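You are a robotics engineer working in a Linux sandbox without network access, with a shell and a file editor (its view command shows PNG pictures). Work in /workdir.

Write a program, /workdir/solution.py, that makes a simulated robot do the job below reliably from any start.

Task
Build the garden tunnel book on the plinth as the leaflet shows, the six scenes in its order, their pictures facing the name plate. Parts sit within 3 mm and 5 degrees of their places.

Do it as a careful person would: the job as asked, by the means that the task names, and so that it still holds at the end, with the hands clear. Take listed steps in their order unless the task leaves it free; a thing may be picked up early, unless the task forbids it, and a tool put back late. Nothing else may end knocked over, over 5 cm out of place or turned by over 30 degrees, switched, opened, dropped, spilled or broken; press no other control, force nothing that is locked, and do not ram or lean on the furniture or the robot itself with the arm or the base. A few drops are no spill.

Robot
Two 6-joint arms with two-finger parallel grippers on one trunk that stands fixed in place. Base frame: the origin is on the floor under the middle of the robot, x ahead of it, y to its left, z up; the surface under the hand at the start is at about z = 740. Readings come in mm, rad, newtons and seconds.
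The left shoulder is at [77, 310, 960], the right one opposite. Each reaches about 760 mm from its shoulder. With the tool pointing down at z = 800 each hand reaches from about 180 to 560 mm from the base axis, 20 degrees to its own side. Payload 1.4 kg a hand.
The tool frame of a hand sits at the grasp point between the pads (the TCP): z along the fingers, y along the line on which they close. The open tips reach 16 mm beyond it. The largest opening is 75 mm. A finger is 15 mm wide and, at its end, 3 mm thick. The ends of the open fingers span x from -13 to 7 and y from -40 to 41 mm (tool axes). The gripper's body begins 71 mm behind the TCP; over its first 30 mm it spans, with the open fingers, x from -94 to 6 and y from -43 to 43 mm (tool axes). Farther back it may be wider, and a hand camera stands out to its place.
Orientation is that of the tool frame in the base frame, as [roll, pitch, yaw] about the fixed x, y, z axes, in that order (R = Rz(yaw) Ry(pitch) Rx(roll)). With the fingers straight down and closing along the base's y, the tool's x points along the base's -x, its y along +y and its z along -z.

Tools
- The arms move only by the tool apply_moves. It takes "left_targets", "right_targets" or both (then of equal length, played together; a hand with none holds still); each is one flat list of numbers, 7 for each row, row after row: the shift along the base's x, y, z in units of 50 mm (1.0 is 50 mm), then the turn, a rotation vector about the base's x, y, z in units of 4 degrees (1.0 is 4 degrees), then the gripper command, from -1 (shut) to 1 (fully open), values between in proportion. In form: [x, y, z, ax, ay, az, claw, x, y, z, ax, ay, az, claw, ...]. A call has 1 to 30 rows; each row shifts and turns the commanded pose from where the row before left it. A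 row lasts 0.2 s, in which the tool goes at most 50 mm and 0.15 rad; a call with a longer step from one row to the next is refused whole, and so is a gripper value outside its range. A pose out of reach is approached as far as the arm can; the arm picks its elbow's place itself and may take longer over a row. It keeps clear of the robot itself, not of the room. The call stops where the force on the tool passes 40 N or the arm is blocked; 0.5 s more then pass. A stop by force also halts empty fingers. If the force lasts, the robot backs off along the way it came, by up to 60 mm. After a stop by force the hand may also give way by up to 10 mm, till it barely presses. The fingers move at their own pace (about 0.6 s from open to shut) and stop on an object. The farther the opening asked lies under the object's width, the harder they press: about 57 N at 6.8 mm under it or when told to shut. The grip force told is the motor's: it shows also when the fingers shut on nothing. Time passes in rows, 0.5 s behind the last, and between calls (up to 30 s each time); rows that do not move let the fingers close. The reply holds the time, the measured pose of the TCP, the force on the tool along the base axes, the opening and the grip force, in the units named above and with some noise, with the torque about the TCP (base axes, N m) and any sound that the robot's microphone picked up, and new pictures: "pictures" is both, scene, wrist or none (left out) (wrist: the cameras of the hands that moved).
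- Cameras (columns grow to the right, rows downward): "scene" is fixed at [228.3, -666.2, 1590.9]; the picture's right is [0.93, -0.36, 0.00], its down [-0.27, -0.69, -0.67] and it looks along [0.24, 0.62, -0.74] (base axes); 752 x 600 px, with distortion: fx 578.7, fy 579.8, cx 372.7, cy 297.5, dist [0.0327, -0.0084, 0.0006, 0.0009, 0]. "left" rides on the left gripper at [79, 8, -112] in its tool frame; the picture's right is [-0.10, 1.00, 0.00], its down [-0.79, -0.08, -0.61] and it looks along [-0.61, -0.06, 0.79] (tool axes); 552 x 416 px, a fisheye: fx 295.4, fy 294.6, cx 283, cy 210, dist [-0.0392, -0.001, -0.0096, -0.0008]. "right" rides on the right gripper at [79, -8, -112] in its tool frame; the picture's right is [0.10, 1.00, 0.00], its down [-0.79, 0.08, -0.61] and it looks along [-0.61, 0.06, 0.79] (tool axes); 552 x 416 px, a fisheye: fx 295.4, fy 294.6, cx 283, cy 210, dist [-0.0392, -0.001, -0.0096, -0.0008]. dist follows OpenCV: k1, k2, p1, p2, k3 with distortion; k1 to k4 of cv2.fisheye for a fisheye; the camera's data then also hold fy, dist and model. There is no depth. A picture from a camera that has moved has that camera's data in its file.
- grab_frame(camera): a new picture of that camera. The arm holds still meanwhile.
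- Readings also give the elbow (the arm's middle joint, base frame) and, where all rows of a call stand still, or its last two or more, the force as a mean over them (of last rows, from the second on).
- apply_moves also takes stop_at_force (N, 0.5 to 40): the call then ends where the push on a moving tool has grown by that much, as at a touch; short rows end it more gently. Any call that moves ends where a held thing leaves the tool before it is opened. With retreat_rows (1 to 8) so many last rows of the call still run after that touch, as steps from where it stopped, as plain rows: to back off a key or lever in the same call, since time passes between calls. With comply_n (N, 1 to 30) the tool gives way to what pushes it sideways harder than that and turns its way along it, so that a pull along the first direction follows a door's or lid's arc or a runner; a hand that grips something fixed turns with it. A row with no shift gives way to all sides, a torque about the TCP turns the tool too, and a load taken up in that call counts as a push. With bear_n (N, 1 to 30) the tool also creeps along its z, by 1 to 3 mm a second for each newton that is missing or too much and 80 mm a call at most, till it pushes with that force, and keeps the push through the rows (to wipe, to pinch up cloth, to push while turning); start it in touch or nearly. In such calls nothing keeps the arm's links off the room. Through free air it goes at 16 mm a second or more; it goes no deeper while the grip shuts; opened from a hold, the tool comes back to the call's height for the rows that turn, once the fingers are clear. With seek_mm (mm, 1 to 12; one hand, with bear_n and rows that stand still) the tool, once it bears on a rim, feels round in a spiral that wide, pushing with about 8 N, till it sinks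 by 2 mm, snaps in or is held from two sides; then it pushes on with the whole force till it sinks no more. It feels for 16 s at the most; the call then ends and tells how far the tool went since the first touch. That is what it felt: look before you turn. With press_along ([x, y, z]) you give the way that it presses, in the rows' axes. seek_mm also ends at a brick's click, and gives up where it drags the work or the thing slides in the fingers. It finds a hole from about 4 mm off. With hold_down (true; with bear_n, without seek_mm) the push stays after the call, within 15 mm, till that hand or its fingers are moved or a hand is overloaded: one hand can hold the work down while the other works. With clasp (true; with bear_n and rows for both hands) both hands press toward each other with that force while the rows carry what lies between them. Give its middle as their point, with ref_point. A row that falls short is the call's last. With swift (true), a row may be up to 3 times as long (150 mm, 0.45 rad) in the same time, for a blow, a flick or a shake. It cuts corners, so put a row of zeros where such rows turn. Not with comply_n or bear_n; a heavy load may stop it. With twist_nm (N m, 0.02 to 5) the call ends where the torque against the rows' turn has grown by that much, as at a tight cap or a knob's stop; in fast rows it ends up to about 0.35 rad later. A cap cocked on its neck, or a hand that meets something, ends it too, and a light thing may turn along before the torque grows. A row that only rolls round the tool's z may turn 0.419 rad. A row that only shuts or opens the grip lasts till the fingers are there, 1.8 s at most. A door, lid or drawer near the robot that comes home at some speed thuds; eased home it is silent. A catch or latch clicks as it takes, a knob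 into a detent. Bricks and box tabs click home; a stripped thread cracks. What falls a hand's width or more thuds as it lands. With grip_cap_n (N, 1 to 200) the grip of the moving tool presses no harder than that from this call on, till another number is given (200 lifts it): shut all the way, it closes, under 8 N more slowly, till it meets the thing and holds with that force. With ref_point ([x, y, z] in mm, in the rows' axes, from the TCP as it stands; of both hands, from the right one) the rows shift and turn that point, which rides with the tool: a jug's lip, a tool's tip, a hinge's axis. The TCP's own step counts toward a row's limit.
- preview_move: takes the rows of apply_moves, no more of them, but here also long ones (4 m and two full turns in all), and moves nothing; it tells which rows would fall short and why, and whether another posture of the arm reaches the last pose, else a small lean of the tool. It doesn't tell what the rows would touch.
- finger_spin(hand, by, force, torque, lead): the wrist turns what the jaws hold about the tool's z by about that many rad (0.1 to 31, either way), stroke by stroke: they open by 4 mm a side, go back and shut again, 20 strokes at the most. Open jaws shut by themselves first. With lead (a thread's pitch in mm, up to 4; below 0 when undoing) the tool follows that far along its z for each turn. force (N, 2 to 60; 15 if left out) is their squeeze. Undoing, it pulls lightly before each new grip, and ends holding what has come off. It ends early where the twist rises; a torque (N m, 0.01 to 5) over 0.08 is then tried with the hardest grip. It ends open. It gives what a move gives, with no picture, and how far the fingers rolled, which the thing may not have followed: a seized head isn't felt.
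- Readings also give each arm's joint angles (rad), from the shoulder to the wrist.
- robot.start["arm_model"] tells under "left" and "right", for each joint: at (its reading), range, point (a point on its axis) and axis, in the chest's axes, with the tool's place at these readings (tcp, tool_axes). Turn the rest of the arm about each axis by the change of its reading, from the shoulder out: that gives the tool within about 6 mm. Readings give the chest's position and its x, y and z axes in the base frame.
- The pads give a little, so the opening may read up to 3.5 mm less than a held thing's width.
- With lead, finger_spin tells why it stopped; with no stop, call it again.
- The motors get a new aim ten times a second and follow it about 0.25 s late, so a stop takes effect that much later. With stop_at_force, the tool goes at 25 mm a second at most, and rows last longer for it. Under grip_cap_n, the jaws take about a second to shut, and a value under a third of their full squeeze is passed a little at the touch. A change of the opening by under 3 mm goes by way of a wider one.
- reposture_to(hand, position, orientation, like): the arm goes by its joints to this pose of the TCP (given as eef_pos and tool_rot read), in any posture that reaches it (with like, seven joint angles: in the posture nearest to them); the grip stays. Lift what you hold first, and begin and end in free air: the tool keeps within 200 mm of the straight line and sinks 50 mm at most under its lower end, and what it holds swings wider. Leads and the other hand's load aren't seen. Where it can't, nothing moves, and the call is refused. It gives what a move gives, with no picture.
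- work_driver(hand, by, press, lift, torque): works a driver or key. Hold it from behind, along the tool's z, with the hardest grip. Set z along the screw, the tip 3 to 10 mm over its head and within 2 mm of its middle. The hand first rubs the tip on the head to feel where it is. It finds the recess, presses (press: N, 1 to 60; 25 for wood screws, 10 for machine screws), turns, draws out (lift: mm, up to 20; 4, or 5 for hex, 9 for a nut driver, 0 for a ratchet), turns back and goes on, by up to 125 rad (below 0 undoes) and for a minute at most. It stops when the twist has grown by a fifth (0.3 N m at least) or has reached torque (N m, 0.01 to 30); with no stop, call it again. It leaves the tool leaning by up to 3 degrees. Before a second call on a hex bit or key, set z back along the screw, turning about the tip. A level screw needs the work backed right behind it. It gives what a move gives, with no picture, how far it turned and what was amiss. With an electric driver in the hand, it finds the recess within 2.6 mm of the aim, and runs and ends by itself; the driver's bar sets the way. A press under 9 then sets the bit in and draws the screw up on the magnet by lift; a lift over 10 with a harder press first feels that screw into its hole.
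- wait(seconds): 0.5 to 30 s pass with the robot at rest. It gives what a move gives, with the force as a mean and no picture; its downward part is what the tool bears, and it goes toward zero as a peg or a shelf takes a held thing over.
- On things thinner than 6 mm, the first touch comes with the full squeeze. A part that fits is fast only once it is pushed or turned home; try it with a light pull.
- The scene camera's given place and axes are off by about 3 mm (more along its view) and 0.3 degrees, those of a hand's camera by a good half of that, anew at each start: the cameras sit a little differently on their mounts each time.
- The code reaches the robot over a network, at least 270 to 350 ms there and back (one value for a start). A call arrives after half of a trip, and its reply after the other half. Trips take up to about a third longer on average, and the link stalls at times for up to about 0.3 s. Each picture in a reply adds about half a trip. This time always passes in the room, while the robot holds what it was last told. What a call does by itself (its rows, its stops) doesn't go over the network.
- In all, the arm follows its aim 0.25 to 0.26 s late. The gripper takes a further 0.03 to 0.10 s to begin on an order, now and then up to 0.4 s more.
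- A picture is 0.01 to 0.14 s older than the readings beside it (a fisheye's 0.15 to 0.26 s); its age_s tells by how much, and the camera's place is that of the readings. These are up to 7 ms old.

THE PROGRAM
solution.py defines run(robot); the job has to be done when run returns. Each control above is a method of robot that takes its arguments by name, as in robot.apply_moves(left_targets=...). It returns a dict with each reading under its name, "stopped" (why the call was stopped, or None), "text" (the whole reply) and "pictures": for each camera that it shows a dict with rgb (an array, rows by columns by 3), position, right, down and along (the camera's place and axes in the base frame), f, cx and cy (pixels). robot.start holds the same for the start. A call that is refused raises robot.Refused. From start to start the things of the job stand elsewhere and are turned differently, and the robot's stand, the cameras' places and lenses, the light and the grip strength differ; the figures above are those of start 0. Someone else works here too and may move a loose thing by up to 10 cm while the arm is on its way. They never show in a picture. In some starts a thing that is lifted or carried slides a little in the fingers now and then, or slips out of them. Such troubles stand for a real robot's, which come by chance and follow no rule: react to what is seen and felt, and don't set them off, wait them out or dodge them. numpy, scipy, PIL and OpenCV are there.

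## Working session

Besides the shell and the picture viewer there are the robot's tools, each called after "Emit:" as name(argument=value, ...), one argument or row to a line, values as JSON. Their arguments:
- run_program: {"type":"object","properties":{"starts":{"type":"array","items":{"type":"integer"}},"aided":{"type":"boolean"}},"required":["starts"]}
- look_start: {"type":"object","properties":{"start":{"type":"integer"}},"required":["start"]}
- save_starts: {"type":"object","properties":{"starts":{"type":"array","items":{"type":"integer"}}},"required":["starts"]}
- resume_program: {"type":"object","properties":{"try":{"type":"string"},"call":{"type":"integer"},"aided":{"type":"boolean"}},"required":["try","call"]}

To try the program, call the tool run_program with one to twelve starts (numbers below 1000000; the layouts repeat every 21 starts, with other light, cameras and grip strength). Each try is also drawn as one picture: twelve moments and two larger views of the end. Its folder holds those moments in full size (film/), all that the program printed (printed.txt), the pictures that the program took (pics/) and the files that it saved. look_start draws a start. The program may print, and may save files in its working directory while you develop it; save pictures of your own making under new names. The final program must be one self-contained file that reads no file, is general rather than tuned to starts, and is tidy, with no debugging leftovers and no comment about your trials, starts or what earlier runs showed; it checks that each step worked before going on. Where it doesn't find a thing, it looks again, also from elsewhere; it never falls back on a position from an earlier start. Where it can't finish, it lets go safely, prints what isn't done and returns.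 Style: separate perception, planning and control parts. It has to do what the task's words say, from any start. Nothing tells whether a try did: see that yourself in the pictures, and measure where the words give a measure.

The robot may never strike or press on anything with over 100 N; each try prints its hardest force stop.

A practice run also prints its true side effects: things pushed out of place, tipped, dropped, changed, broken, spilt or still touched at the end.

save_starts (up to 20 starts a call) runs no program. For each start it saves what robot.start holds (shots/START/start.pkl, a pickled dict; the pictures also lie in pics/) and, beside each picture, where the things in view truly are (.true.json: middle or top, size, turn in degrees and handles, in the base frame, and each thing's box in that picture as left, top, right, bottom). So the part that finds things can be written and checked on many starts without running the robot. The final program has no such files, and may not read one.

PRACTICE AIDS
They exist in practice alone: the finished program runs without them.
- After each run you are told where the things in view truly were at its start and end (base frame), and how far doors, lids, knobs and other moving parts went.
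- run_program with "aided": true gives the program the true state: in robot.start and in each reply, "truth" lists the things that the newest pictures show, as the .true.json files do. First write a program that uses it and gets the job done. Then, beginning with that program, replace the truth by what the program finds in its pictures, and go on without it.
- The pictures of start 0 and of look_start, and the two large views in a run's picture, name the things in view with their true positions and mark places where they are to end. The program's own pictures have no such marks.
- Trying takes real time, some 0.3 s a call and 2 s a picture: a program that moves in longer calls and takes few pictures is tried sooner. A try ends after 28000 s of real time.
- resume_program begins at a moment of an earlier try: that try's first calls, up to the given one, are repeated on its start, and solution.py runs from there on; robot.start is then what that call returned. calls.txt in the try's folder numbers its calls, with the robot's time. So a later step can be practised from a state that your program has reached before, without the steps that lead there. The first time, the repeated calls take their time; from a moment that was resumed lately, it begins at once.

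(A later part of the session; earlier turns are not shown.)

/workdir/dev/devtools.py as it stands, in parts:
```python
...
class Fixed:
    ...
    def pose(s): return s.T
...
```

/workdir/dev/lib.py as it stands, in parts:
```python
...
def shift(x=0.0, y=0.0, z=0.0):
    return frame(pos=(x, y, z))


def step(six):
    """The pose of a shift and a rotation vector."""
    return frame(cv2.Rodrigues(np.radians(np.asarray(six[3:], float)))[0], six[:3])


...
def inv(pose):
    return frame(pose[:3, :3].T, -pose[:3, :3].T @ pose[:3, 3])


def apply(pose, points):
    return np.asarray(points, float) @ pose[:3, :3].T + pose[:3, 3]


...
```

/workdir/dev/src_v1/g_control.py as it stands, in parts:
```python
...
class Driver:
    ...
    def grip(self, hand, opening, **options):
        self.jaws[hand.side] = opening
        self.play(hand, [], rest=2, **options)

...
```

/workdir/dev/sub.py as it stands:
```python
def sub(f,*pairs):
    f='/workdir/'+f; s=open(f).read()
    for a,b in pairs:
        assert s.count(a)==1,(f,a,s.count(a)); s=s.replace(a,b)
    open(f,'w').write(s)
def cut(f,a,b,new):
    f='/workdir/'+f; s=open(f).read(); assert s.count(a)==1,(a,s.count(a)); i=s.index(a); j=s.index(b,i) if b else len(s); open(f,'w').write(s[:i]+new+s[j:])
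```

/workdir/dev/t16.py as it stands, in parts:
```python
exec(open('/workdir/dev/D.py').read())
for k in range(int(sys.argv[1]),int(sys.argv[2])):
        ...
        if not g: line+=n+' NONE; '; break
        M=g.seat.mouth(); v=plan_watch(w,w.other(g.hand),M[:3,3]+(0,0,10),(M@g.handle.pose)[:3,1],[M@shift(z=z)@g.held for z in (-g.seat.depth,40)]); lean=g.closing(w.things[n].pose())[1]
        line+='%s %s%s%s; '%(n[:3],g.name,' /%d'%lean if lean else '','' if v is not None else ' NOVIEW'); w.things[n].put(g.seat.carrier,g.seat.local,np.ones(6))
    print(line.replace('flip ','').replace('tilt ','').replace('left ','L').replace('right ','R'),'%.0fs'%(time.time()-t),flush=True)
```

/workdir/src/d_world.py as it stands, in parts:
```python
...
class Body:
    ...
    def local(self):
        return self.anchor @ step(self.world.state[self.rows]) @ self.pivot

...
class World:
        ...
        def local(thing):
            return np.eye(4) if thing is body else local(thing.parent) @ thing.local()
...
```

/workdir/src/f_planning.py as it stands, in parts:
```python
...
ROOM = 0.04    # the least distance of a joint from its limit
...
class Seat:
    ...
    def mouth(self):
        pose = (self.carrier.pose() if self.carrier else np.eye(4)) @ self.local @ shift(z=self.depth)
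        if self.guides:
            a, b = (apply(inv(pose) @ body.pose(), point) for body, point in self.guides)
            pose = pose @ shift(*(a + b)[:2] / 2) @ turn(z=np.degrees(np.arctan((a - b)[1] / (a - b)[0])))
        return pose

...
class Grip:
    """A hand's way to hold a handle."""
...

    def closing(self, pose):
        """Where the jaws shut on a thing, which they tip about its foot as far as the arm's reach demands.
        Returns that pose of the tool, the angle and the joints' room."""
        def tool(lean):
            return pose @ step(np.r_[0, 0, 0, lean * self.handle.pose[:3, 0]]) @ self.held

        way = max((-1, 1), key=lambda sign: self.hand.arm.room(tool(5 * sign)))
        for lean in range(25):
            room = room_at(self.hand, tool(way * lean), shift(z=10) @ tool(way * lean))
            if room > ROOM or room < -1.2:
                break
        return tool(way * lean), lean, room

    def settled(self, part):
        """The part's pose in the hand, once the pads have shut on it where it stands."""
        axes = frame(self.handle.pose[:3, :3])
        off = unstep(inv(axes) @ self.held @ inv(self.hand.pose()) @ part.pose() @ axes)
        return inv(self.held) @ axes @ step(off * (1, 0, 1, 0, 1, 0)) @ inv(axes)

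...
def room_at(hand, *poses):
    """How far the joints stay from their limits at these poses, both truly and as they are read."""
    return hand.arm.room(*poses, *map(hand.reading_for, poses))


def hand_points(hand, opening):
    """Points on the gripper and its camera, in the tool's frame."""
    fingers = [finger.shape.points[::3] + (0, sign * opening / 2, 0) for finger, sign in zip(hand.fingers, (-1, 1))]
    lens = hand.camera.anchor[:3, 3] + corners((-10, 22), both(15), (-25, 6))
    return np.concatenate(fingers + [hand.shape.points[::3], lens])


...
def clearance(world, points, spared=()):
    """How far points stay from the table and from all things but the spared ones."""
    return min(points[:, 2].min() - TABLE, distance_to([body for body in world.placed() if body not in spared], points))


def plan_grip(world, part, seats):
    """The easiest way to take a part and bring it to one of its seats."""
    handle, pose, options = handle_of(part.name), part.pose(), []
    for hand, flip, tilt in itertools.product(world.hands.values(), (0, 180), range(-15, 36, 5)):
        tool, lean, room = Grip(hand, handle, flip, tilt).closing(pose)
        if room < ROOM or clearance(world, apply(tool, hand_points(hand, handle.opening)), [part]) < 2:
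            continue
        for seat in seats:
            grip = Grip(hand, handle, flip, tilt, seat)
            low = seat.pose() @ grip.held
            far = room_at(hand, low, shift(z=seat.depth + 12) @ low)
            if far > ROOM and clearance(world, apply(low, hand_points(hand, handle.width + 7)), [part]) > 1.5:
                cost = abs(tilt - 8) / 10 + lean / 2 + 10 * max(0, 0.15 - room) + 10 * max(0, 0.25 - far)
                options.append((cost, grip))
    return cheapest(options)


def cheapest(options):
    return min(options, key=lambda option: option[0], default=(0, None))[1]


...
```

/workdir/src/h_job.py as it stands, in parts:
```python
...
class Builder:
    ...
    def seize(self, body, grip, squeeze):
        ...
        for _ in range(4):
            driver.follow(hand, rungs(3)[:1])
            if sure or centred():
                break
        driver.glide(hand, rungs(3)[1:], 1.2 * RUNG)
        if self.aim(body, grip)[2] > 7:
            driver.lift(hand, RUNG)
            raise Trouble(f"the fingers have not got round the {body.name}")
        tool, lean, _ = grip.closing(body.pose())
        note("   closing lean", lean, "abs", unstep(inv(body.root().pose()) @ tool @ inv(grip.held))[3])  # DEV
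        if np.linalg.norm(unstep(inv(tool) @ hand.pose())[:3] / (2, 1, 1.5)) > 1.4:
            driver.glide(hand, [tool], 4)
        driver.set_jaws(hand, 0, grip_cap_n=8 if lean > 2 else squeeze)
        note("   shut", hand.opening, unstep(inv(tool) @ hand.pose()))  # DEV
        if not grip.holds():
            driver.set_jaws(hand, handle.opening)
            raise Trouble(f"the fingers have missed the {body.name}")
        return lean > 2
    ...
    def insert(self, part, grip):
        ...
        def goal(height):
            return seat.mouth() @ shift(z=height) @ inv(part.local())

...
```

```bash
cd /workdir; cat > /tmp/p.py <<'E'
import sys; sys.path.insert(0,'/workdir/dev')
from sub import *
P='src/f_planning.py'
cut(P,'    def closing(self','    def settled','''    def tipped(self, pose):
        """A thing's pose, tipped about its foot as far as the arm's reach demands; the angle; the joints' room."""
        def tip(lean):
            return pose @ step(np.r_[0, 0, 0, lean * self.handle.pose[:3, 0]])

        way = max((-1, 1), key=lambda sign: self.hand.arm.room(tip(5 * sign) @ self.held))
        for lean in range(25):
            tool = tip(way * lean) @ self.held
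            room = room_at(self.hand, tool, shift(z=10) @ tool)
            if room > ROOM or room < -1.5:
                break
        return tip(way * lean), lean, room

''')
cut(P,'''        tool, lean, room = Grip(hand, handle, flip, tilt).closing(pose)''','def cheapest','''        grip = Grip(hand, handle, flip, tilt)
        taken, lean, room = grip.tipped(pose)
        if room < ROOM or clearance(world, apply(taken @ grip.held, hand_points(hand, handle.opening)), [part]) < 2:
            continue
        for seat in seats:
            low = seat.pose() @ grip.held
            if room_at(hand, low) < ROOM or clearance(world, apply(low, hand_points(hand, handle.width + 7)), [part]) < 1.5:
                continue
            _, slant, far = grip.tipped(seat.mouth())
            if slant <= 5:
                cost = abs(tilt - 8) / 10 + (lean + slant) / 2 + 10 * max(0, 0.15 - room) + 10 * max(0, 0.25 - far)
                options.append((cost, Grip(hand, handle, flip, tilt, seat)))
    return cheapest(options)


''')
J='src/h_job.py'
sub(J,('''        tool, lean, _ = grip.closing(body.pose())
''','''        pose, lean, _ = grip.tipped(body.pose())
        tool = pose @ grip.held
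'''),
("            return seat.mouth() @ shift(z=height) @ inv(part.local())","            return grip.tipped(seat.mouth() @ shift(z=height))[0] @ inv(part.local())"))
sub('dev/t16.py',("lean=g.closing(w.things[n].pose())[1]","lean=g.tipped(w.things[n].pose())[1]; sl=g.tipped(M)[1]"),("' /%d'%lean if lean else ''","' /%d/%d'%(lean,sl) if lean or sl else ''"))
E
python /tmp/p.py; python dev/build.py; export OMP_NUM_THREADS=1 OPENBLAS_NUM_THREADS=1; (timeout 550 python dev/t16.py 0 11 -6 > /tmp/a.txt 2>&1 &  timeout 550 python dev/t16.py 11 21 -6 > /tmp/b.txt 2>&1; wait); cat /tmp/a.txt /tmp/b.txt; python dev/build.py dev/devtools.py dev/e4.py dev/cfg.py; cat dev/cfg.py
```

```text
0 -6 drag L180 0 n12; fir L0 10; sec L0 15; blu L180 10 /12/0; yel L180 10; gre L180 10; pur R0 10; pin L180 10 /4/0; cre R0 10 /3/1; roo R180 10; cre R180 -5 /12/0;  9s
1 -6 drag L0 0 n12; fir L0 15; sec L0 20; blu L0 10 /11/0; yel L0 10; gre L0 10; pur R180 10; pin L0 10 /3/0; cre R0 -10 /5/0; roo R180 10; cre R0 0 /10/0;  9s
2 -6 roof L0 10 -> [320. 240.  37.] drag R0 30 n12; fir L0 10; sec L0 10; blu L0 15 /12/0; yel L0 10; gre L0 10; pur R180 10; pin L0 15 /5/0; cre R180 10 /3/0; roo L0 10; cre R180 10 /11/0;  11s
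3 -6 drag R180 25 n12; fir L0 10; sec L0 15; blu L180 10 /10/0; yel L180 10; gre L180 10; pur R0 10; pin L180 10 /3/0; cre R0 5 /3/1; roo R0 10; cre R0 10 /10/0;  8s
4 -6 drag L0 0 n12; fir L0 15; sec L0 15; blu L180 10 /13/0; yel L180 10; gre L180 10; pur R0 10; pin L180 10 /5/0; cre R0 10 /3/1; roo R180 10; cre R180 5 /12/0;  9s
5 -6 drag L0 0 n12; fir L0 15; sec L0 20; blu L180 10 /9/0; yel L180 10; gre L180 10; pur R0 5; pin L180 10 /1/0; cre R0 5 /11/1; roo R0 10; cre R0 5 /15/0;  9s
6 -6 drag L180 0 n12; fir L0 10; sec L0 15; blu L0 10 /9/0; yel L0 10; gre L0 10; pur R180 10; pin L0 10 /1/0; cre R0 0 /7/0; roo R0 10; cre R180 10 /13/0;  9s
7 -6 drag L180 0 n12; fir L0 10; sec L0 10; blu L0 10 /10/0; yel L0 10; gre L0 10; pur R180 10; pin L0 10 /2/0; cre R180 10 /6/0; roo R0 10; cre R180 5 /13/0;  9s
8 -6 drag L180 0 n12; fir L0 15; sec L0 20; blu L0 10 /7/0; yel L0 10; gre L0 10; pur R0 5; pin L0 10; cre R0 -5 /9/0; roo R0 10; cre R0 5 /15/0;  8s
9 -6 drag L0 0 n12; fir L0 15; sec L0 20; blu L0 10 /12/0; yel L0 10; gre L0 10; pur R180 10; pin L0 10 /4/0; cre R180 10 /3/0; roo R0 10; cre R180 5 /12/0;  9s
10 -6 drag L0 0 n12; fir L0 10; sec L0 15; blu L0 10 /13/0; yel L0 10; gre L0 10; pur R180 10; pin L0 10 /5/0; cre R0 0 /3/0; roo R0 10; cre R180 10 /10/0;  8s
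11 -6 drag L180 15 n12; fir L0 15; sec L0 15; blu L180 5 /11/0; yel L180 10; gre L180 10; pur R0 5; pin L180 10 /4/0; cre R0 0 /9/3; roo R0 10; cre R0 5 /11/0;  10s
12 -6 drag L180 5 n12; fir L0 15; sec L0 15; blu L0 10 /12/0; yel L0 10; gre L0 10; pur R180 10; pin L0 10 /4/0; cre R0 5 /8/0; roo R180 10; cre R180 10 /15/0;  9s
13 -6 drag L0 0 n12; fir L0 10; sec L0 15; blu L180 10 /7/0; yel L180 10; gre L180 10; pur R0 10; pin L180 10; cre R0 10 /6/1; roo R180 10; cre R0 10 /13/0;  9s
14 -6 drag L180 5 n12; fir L0 15; sec L0 15; blu L180 10 /9/0; yel L180 10; gre L180 10; pur R0 10; pin L180 10 /1/0; cre R0 5 /7/2; roo R0 10; cre R0 10 /12/0;  9s
15 -6 drag L180 0 n12; fir L0 15; sec L0 25; blu L180 10 /6/0; yel L180 10; gre L180 10; pur R0 5; pin L180 10; cre R0 5 /11/1; roo R180 10; cre R0 10 /16/0;  10s
16 -6 drag L180 0 n12; fir L0 10; sec L0 15; blu L180 10 /14/0; yel L180 10; gre L180 10; pur R0 10; pin L180 10 /6/0; cre R0 10 /5/1; roo R180 10; cre R0 10 /11/0;  9s
17 -6 drag R180 0 n12; fir L0 15; sec L0 20; blu L180 10 /10/0; yel L180 10; gre L180 10; pur R0 10; pin L180 10 /2/0; cre R0 10 /3/1; roo R0 10; cre R180 0 /12/0;  9s
18 -6 drag R0 0 n12; fir L0 15; sec L0 15; blu L0 10 /14/0; yel L0 10; gre L0 10; pur R180 10; pin L0 10 /6/0; cre R0 5 /7/0; roo R180 10; cre R180 5 /16/0;  9s
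19 -6 drag L180 0 n12; fir L0 15; sec L0 15; blu L180 10 /11/0; yel L180 10; gre L180 10; pur R0 10; pin L180 10 /3/0; cre R0 5 /7/1; roo R0 10; cre R0 10 /11/0;  8s
20 -6 drag L0 0 n12; fir L0 15; sec L0 15; blu L0 10 /15/0; yel L0 10; gre L0 10; pur R180 10; pin L0 10 /7/0; cre R0 5 /4/0; roo R0 10; cre R180 10 /13/0;  10s
```

```bash
cd /workdir && ls && ls runs | tail -20 && cat dev/cfg.py && wc -l src/*.py solution.py
```

```text
dev
pics
runs
shots
solution.py
src
start0
002_start1
004_start10
005_start7
006_start10
007_start10
008_start10
009_start10
010_start10
011_start10
012_start42
012_start44
012_start57
013_start42
014_start63
014_start64
014_start66
014_start68
014_start71
014_start78

   140 src/a_geometry.py
   124 src/b_models.py
   269 src/c_perception.py
   356 src/d_world.py
   321 src/f_planning.py
   105 src/g_control.py
   287 src/h_job.py
  1767 solution.py
  3369 total
```

```bash
cd /workdir && cat src/h_job.py
```

```text
# ---------------------------------------------------------------- control: the job

class Builder:
    """Carries out the leaflet's steps and checks each of them."""
    ORDER = (*WALLS, *SCENES, "roof", "crest")
    TRIES = 5

    def __init__(self, robot):
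        self.start = robot.start
        self.world = World(robot.start)
        self.driver = Driver(robot, self.world)
        self.hands = list(self.world.hands.values())
        self.plinth = self.world.things["plinth"]
        self.grip = None
        self.seats = {}

    def steps(self):
        return [self.survey, self.bring_plinth, self.read_plate,
                *(functools.partial(self.fit, self.world.things[name]) for name in self.ORDER)]

    def attempt(self, task):
        for left in reversed(range(self.TRIES)):
            try:
                return task()
            except Trouble as trouble:
                print(f"{trouble}; trying again" if left else trouble)
        raise Trouble("giving up")

    # finding things

    def look(self, hand, body):
        """Takes a picture to update the estimate. Returns how well it bears out the body and its carrier."""
        root = body.root()
        return support(self.world.track(hand, self.driver.snap(hand), body), [root] + self.world.riders(root))

    def overview(self, hand, spot, yaw):
        pose = plan_overview(hand, spot, yaw)
        if pose is not None:
            self.driver.jaws[hand.side] = Driver.OPEN
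            self.driver.travel(hand, pose)
            self.take_in(hand, self.driver.snap(hand))

    def take_in(self, hand, picture):
        """Fits the things that are known, forgets those that are gone and searches for the missing ones."""
        outlines = self.world.survey(hand, picture)
        note("   view", hand.side[0], scores(outlines))  # DEV
        for body, outline in outlines.items():
            if not body.parent and outline.share.sum() > 150 and outline.score < 0.5:
                self.world.track(hand, picture, body)
        self.world.discover(hand, picture)

    def survey(self):
        """Looks over the table with both hands, and from more places for as long as something is missing."""
        for hand in self.hands:
            side = np.sign(hand.arm.base[1])
            for spot, yaw in (((530, 280 * side), 60), ((540, 280 * side), 0), ((450, 0), 70)):
                self.overview(hand, spot, yaw)
        self.search((x, y) for x in (520, 340) for y in (0, 180, -180, 400, -400))

    def search(self, spots):
        for spot, yaw in itertools.product(spots, (30, 80)):
            if self.world.missing():
                self.overview(self.world.hands[SIDES[int(spot[1] < 0)]], spot, yaw)
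        if self.world.missing():
            raise Trouble("cannot find: " + ", ".join(body.name for body in self.world.missing()))

    def read_plate(self):
        """Finds the end of the plinth that bears the name plate."""
        for hand in sorted(self.hands, key=lambda hand: -abs(self.plinth.pose()[:2, 1] @ (
                self.plinth.pose()[:2, 3] - hand.arm.base[:2]))):
            pose = self.plinth.pose()
            self.driver.make_way(self.world.other(hand))
            view = plan_watch(self.world, hand, pose[:3, 3], pose[:3, 1], [rest_pose(self.world.other(hand))])
            if view is None:
                continue
            self.driver.jaws[hand.side] = Driver.OPEN
            self.driver.travel(hand, view)
            picture = self.driver.snap(hand)
            if support(self.world.track(hand, picture, self.plinth), [self.plinth]) > 0.5:
                side = self.world.plate_side(hand, picture)
                if side:
                    self.plinth.pivot = self.plinth.pivot @ turn(z=180 * (side > 0))
                    return
        raise Trouble("cannot see the name plate")

    # taking hold

    def aim(self, body, grip):
        """Looks at a thing from above its handle. Returns where the fingertips are, in the handle's axes."""
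        hand, before = grip.hand, body.pose() @ grip.handle.pose
        if self.look(hand, body) < 0.35:
            raise Trouble(f"the {body.name} is not where it was")
        if gap(before, body.pose() @ grip.handle.pose)[0] > 25:
            raise Trouble(f"the {body.name} has been moved")
        off = apply(inv(body.pose() @ grip.handle.pose) @ hand.pose(), TIPS)[0]
        note("   aim", off, "lean", unstep(body.local())[3], "joints", hand.joints)  # DEV
        return off

    def seize(self, body, grip, squeeze):
        """Brings the fingers down on both sides of a handle and shuts them."""
        hand, handle, driver = grip.hand, grip.handle, self.driver

        def rungs(above):
            return ladder(hand, body.pose() @ grip.held, handle.below + above)[::-1]

        def centred():
            off = self.aim(body, grip)
            return np.hypot(off[0] / 2, off[1]) < handle.play / 2

        driver.jaws[hand.side] = handle.opening
        driver.travel(hand, rungs(3 + RUNG)[0])
        sure = centred() and handle.play > 5
        for _ in range(4):
            driver.follow(hand, rungs(3)[:1])
            if sure or centred():
                break
        driver.glide(hand, rungs(3)[1:], 1.2 * RUNG)
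        if self.aim(body, grip)[2] > 7:
            driver.lift(hand, RUNG)
            raise Trouble(f"the fingers have not got round the {body.name}")
        pose, lean, _ = grip.tipped(body.pose())
        tool = pose @ grip.held
        note("   closing lean", lean, "abs", unstep(inv(body.root().pose()) @ tool @ inv(grip.held))[3])  # DEV
        if np.linalg.norm(unstep(inv(tool) @ hand.pose())[:3] / (2, 1, 1.5)) > 1.4:
            driver.glide(hand, [tool], 4)
        driver.set_jaws(hand, 0, grip_cap_n=8 if lean > 2 else squeeze)
        note("   shut", hand.opening, unstep(inv(tool) @ hand.pose()))  # DEV
        if not grip.holds():
            driver.set_jaws(hand, handle.opening)
            raise Trouble(f"the fingers have missed the {body.name}")
        return lean > 2

    def take(self, part, seats):
        grip = self.grip = plan_grip(self.world, part, seats)
        if not grip:
            raise Trouble(f"no hand reaches the {part.name} and its place")
        note("take", part.name, grip.name)  # DEV
        hand, carrier = grip.hand, part.root()
        try:
            gently = self.seize(part, grip, 30)
            part.put(hand, grip.settled(part), (1.5, 0.4, 1.5, 1.5, 2, 0.8), grip.handle.pose)
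        finally:
            self.world.jostle(carrier)
        self.driver.glide(hand, [shift(z=10) @ hand.pose()], 5, rest=0)
        self.driver.lift(hand, RUNG)
        if gently:
            self.driver.set_jaws(hand, 0, grip_cap_n=30)
        self.check_hold(part)
        self.look(hand, part)

    def check_hold(self, part):
        if not self.grip.holds():
            raise Trouble(f"the {part.name} has slipped out")

    def retrieve(self, part):
        """Looks for a part that has fallen, first under the hand and where it was taken."""
        hand = self.grip.hand
        if part.parent is hand:
            self.spots = [self.source, part.pose()[:2, 3]]
            part.parent = part.anchor = None
            self.driver.set_jaws(hand, self.grip.handle.opening)
            self.driver.lift(hand, 4 * RUNG)
        self.search(self.spots)

    # the plinth

    def bring_plinth(self):
        """Slides the plinth to where the arms reach all of its seats."""
        roof = self.world.things["roof"]
        for _ in range(4):
            if within_reach(self.world):
                return
            path = plan_slide(self.world)
            if distance_to([roof], swept(self.plinth, path)) < 8:
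                self.fit(roof, free_seats(self.world, roof, path))
            else:
                self.drag(path)
        raise Trouble("the plinth is not within reach")

    def drag(self, path):
        grip, path = plan_drag(self.world, path)
        if not grip:
            raise Trouble("no hand reaches the plinth")
        note("drag", grip.name, len(path), unstep(path[-1]))  # DEV
        hand, driver = grip.hand, self.driver
        driver.make_way(self.world.other(hand))
        self.seize(self.plinth, grip, 200)
        held = inv(hand.pose()) @ self.plinth.pose()

        def place():
            return level(hand.pose() @ held)

        try:
            driver.glide(hand, [shift(z=12) @ hand.pose()], 6)   # takes most of the weight off the table
            for poses in (path, path[-1:], path[-1:]):
                far, angle = gap(place(), path[-1])
                note("   drag", far, angle, driver.lag[hand.side], hand.opening)  # DEV
                if far > 6 or angle > 3:
                    driver.glide(hand, [pose @ inv(place()) @ hand.pose() for pose in poses], 12)
        finally:
            driver.relax(hand, 4)
            self.world.set_down(self.plinth, place(), 8)
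            driver.set_jaws(hand, grip.handle.opening)
            driver.lift(hand, 6 * RUNG)
        if self.look(hand, self.plinth) < 0.4:
            raise Trouble("the plinth is not where it was left")
        note("   dragged", unstep(self.plinth.pose()), askew(self.world, self.plinth.pose()))  # DEV

    # putting parts in

    def fit(self, part, seats=None):
        if not part.found() or part.parent in self.hands and not self.grip.holds():
            self.retrieve(part)
        if part.parent not in self.hands:
            self.source = part.pose()[:2, 3]
            self.take(part, seats or seats_of(self.world, part.name))
        self.insert(part, self.grip)
        self.seats[part] = self.grip.seat

    def post(self, grip):
        """Sets the idle hand where its camera sees the part go in."""
        watcher, mouth = self.world.other(grip.hand), grip.seat.mouth()
        tools = [mouth @ shift(z=z) @ grip.held for z in (-grip.seat.depth, 40)]
        pose = plan_watch(self.world, watcher, mouth[:3, 3] + (0, 0, 10), (mouth @ grip.handle.pose)[:3, 1], tools)
        if pose is not None and gap(pose, watcher.pose())[0] > 25:
            self.driver.jaws[watcher.side] = Driver.OPEN
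            self.driver.travel(watcher, pose)

    def measure(self, part, grip, doubt=None):
        """Looks at a held part with both cameras. Returns its offset from the mouth of its seat."""
        self.check_hold(part)
        if doubt:
            self.world.loosen(part, doubt)
        for hand in (self.world.other(grip.hand), grip.hand):
            self.look(hand, part)
        note("  offset", *grip.seat.offset(part), unstep(inv(grip.seat.mouth()) @ part.pose()), "in hand", unstep(inv(grip.handle.pose) @ grip.held @ part.local() @ grip.handle.pose))  # DEV
        return grip.seat.offset(part)

    def insert(self, part, grip):
        hand, seat, driver = grip.hand, grip.seat, self.driver

        def goal(height):
            return grip.tipped(seat.mouth() @ shift(z=height))[0] @ inv(part.local())

        driver.travel(hand, goal(12))
        self.post(grip)
        self.measure(part, grip, (2, 0.2, 2, 0.5, 3, 0.3))
        for height in (6, 2.5, 2.5, 2.5, 2.5):
            driver.glide(hand, [goal(height)], 4)
            off, above = self.measure(part, grip)
            if off < seat.slack and above < 5:
                break
        for height, pace in ((-min(12, seat.depth - 3), 3), (-seat.depth - 2, 8)):
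            driver.glide(hand, [goal(height)], pace)
            off, above = self.measure(part, grip, (0.5, 0.1, 1, 0.3, 1, 0.2))
            if above > max(height, -seat.depth) + 6:
                raise Trouble(f"the {part.name} has not gone in")
        if above > 1.2 - seat.depth:
            driver.glide(hand, [goal(-seat.depth - 3)], 3)
        self.release(part, grip)

    def release(self, part, grip):
        hand, seat = grip.hand, grip.seat
        self.driver.set_jaws(hand, grip.handle.width + 7)
        part.put(seat.carrier, seat.local, np.array([1, 1, 1.2, 0.8, 0.8, 0.5]) * seat.slack)
        self.driver.lift(hand, grip.handle.below + 24)
        seen = self.look(self.world.other(hand), part)
        off, above = seat.offset(part)
        note("  seated", seen, off, above + seat.depth, unstep(inv(seat.local) @ part.local()))  # DEV
        if off > seat.slack + 1.5 or above + seat.depth > 2.2:
            raise Trouble(f"the {part.name} is not seated")

    def finish(self):
        for hand in self.hands:
            self.driver.make_way(hand)


def run(robot):
    builder = Builder(robot)
    try:
        for task in builder.steps():
            builder.attempt(task)
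    except Trouble:
        print("not done")
    builder.finish()
```

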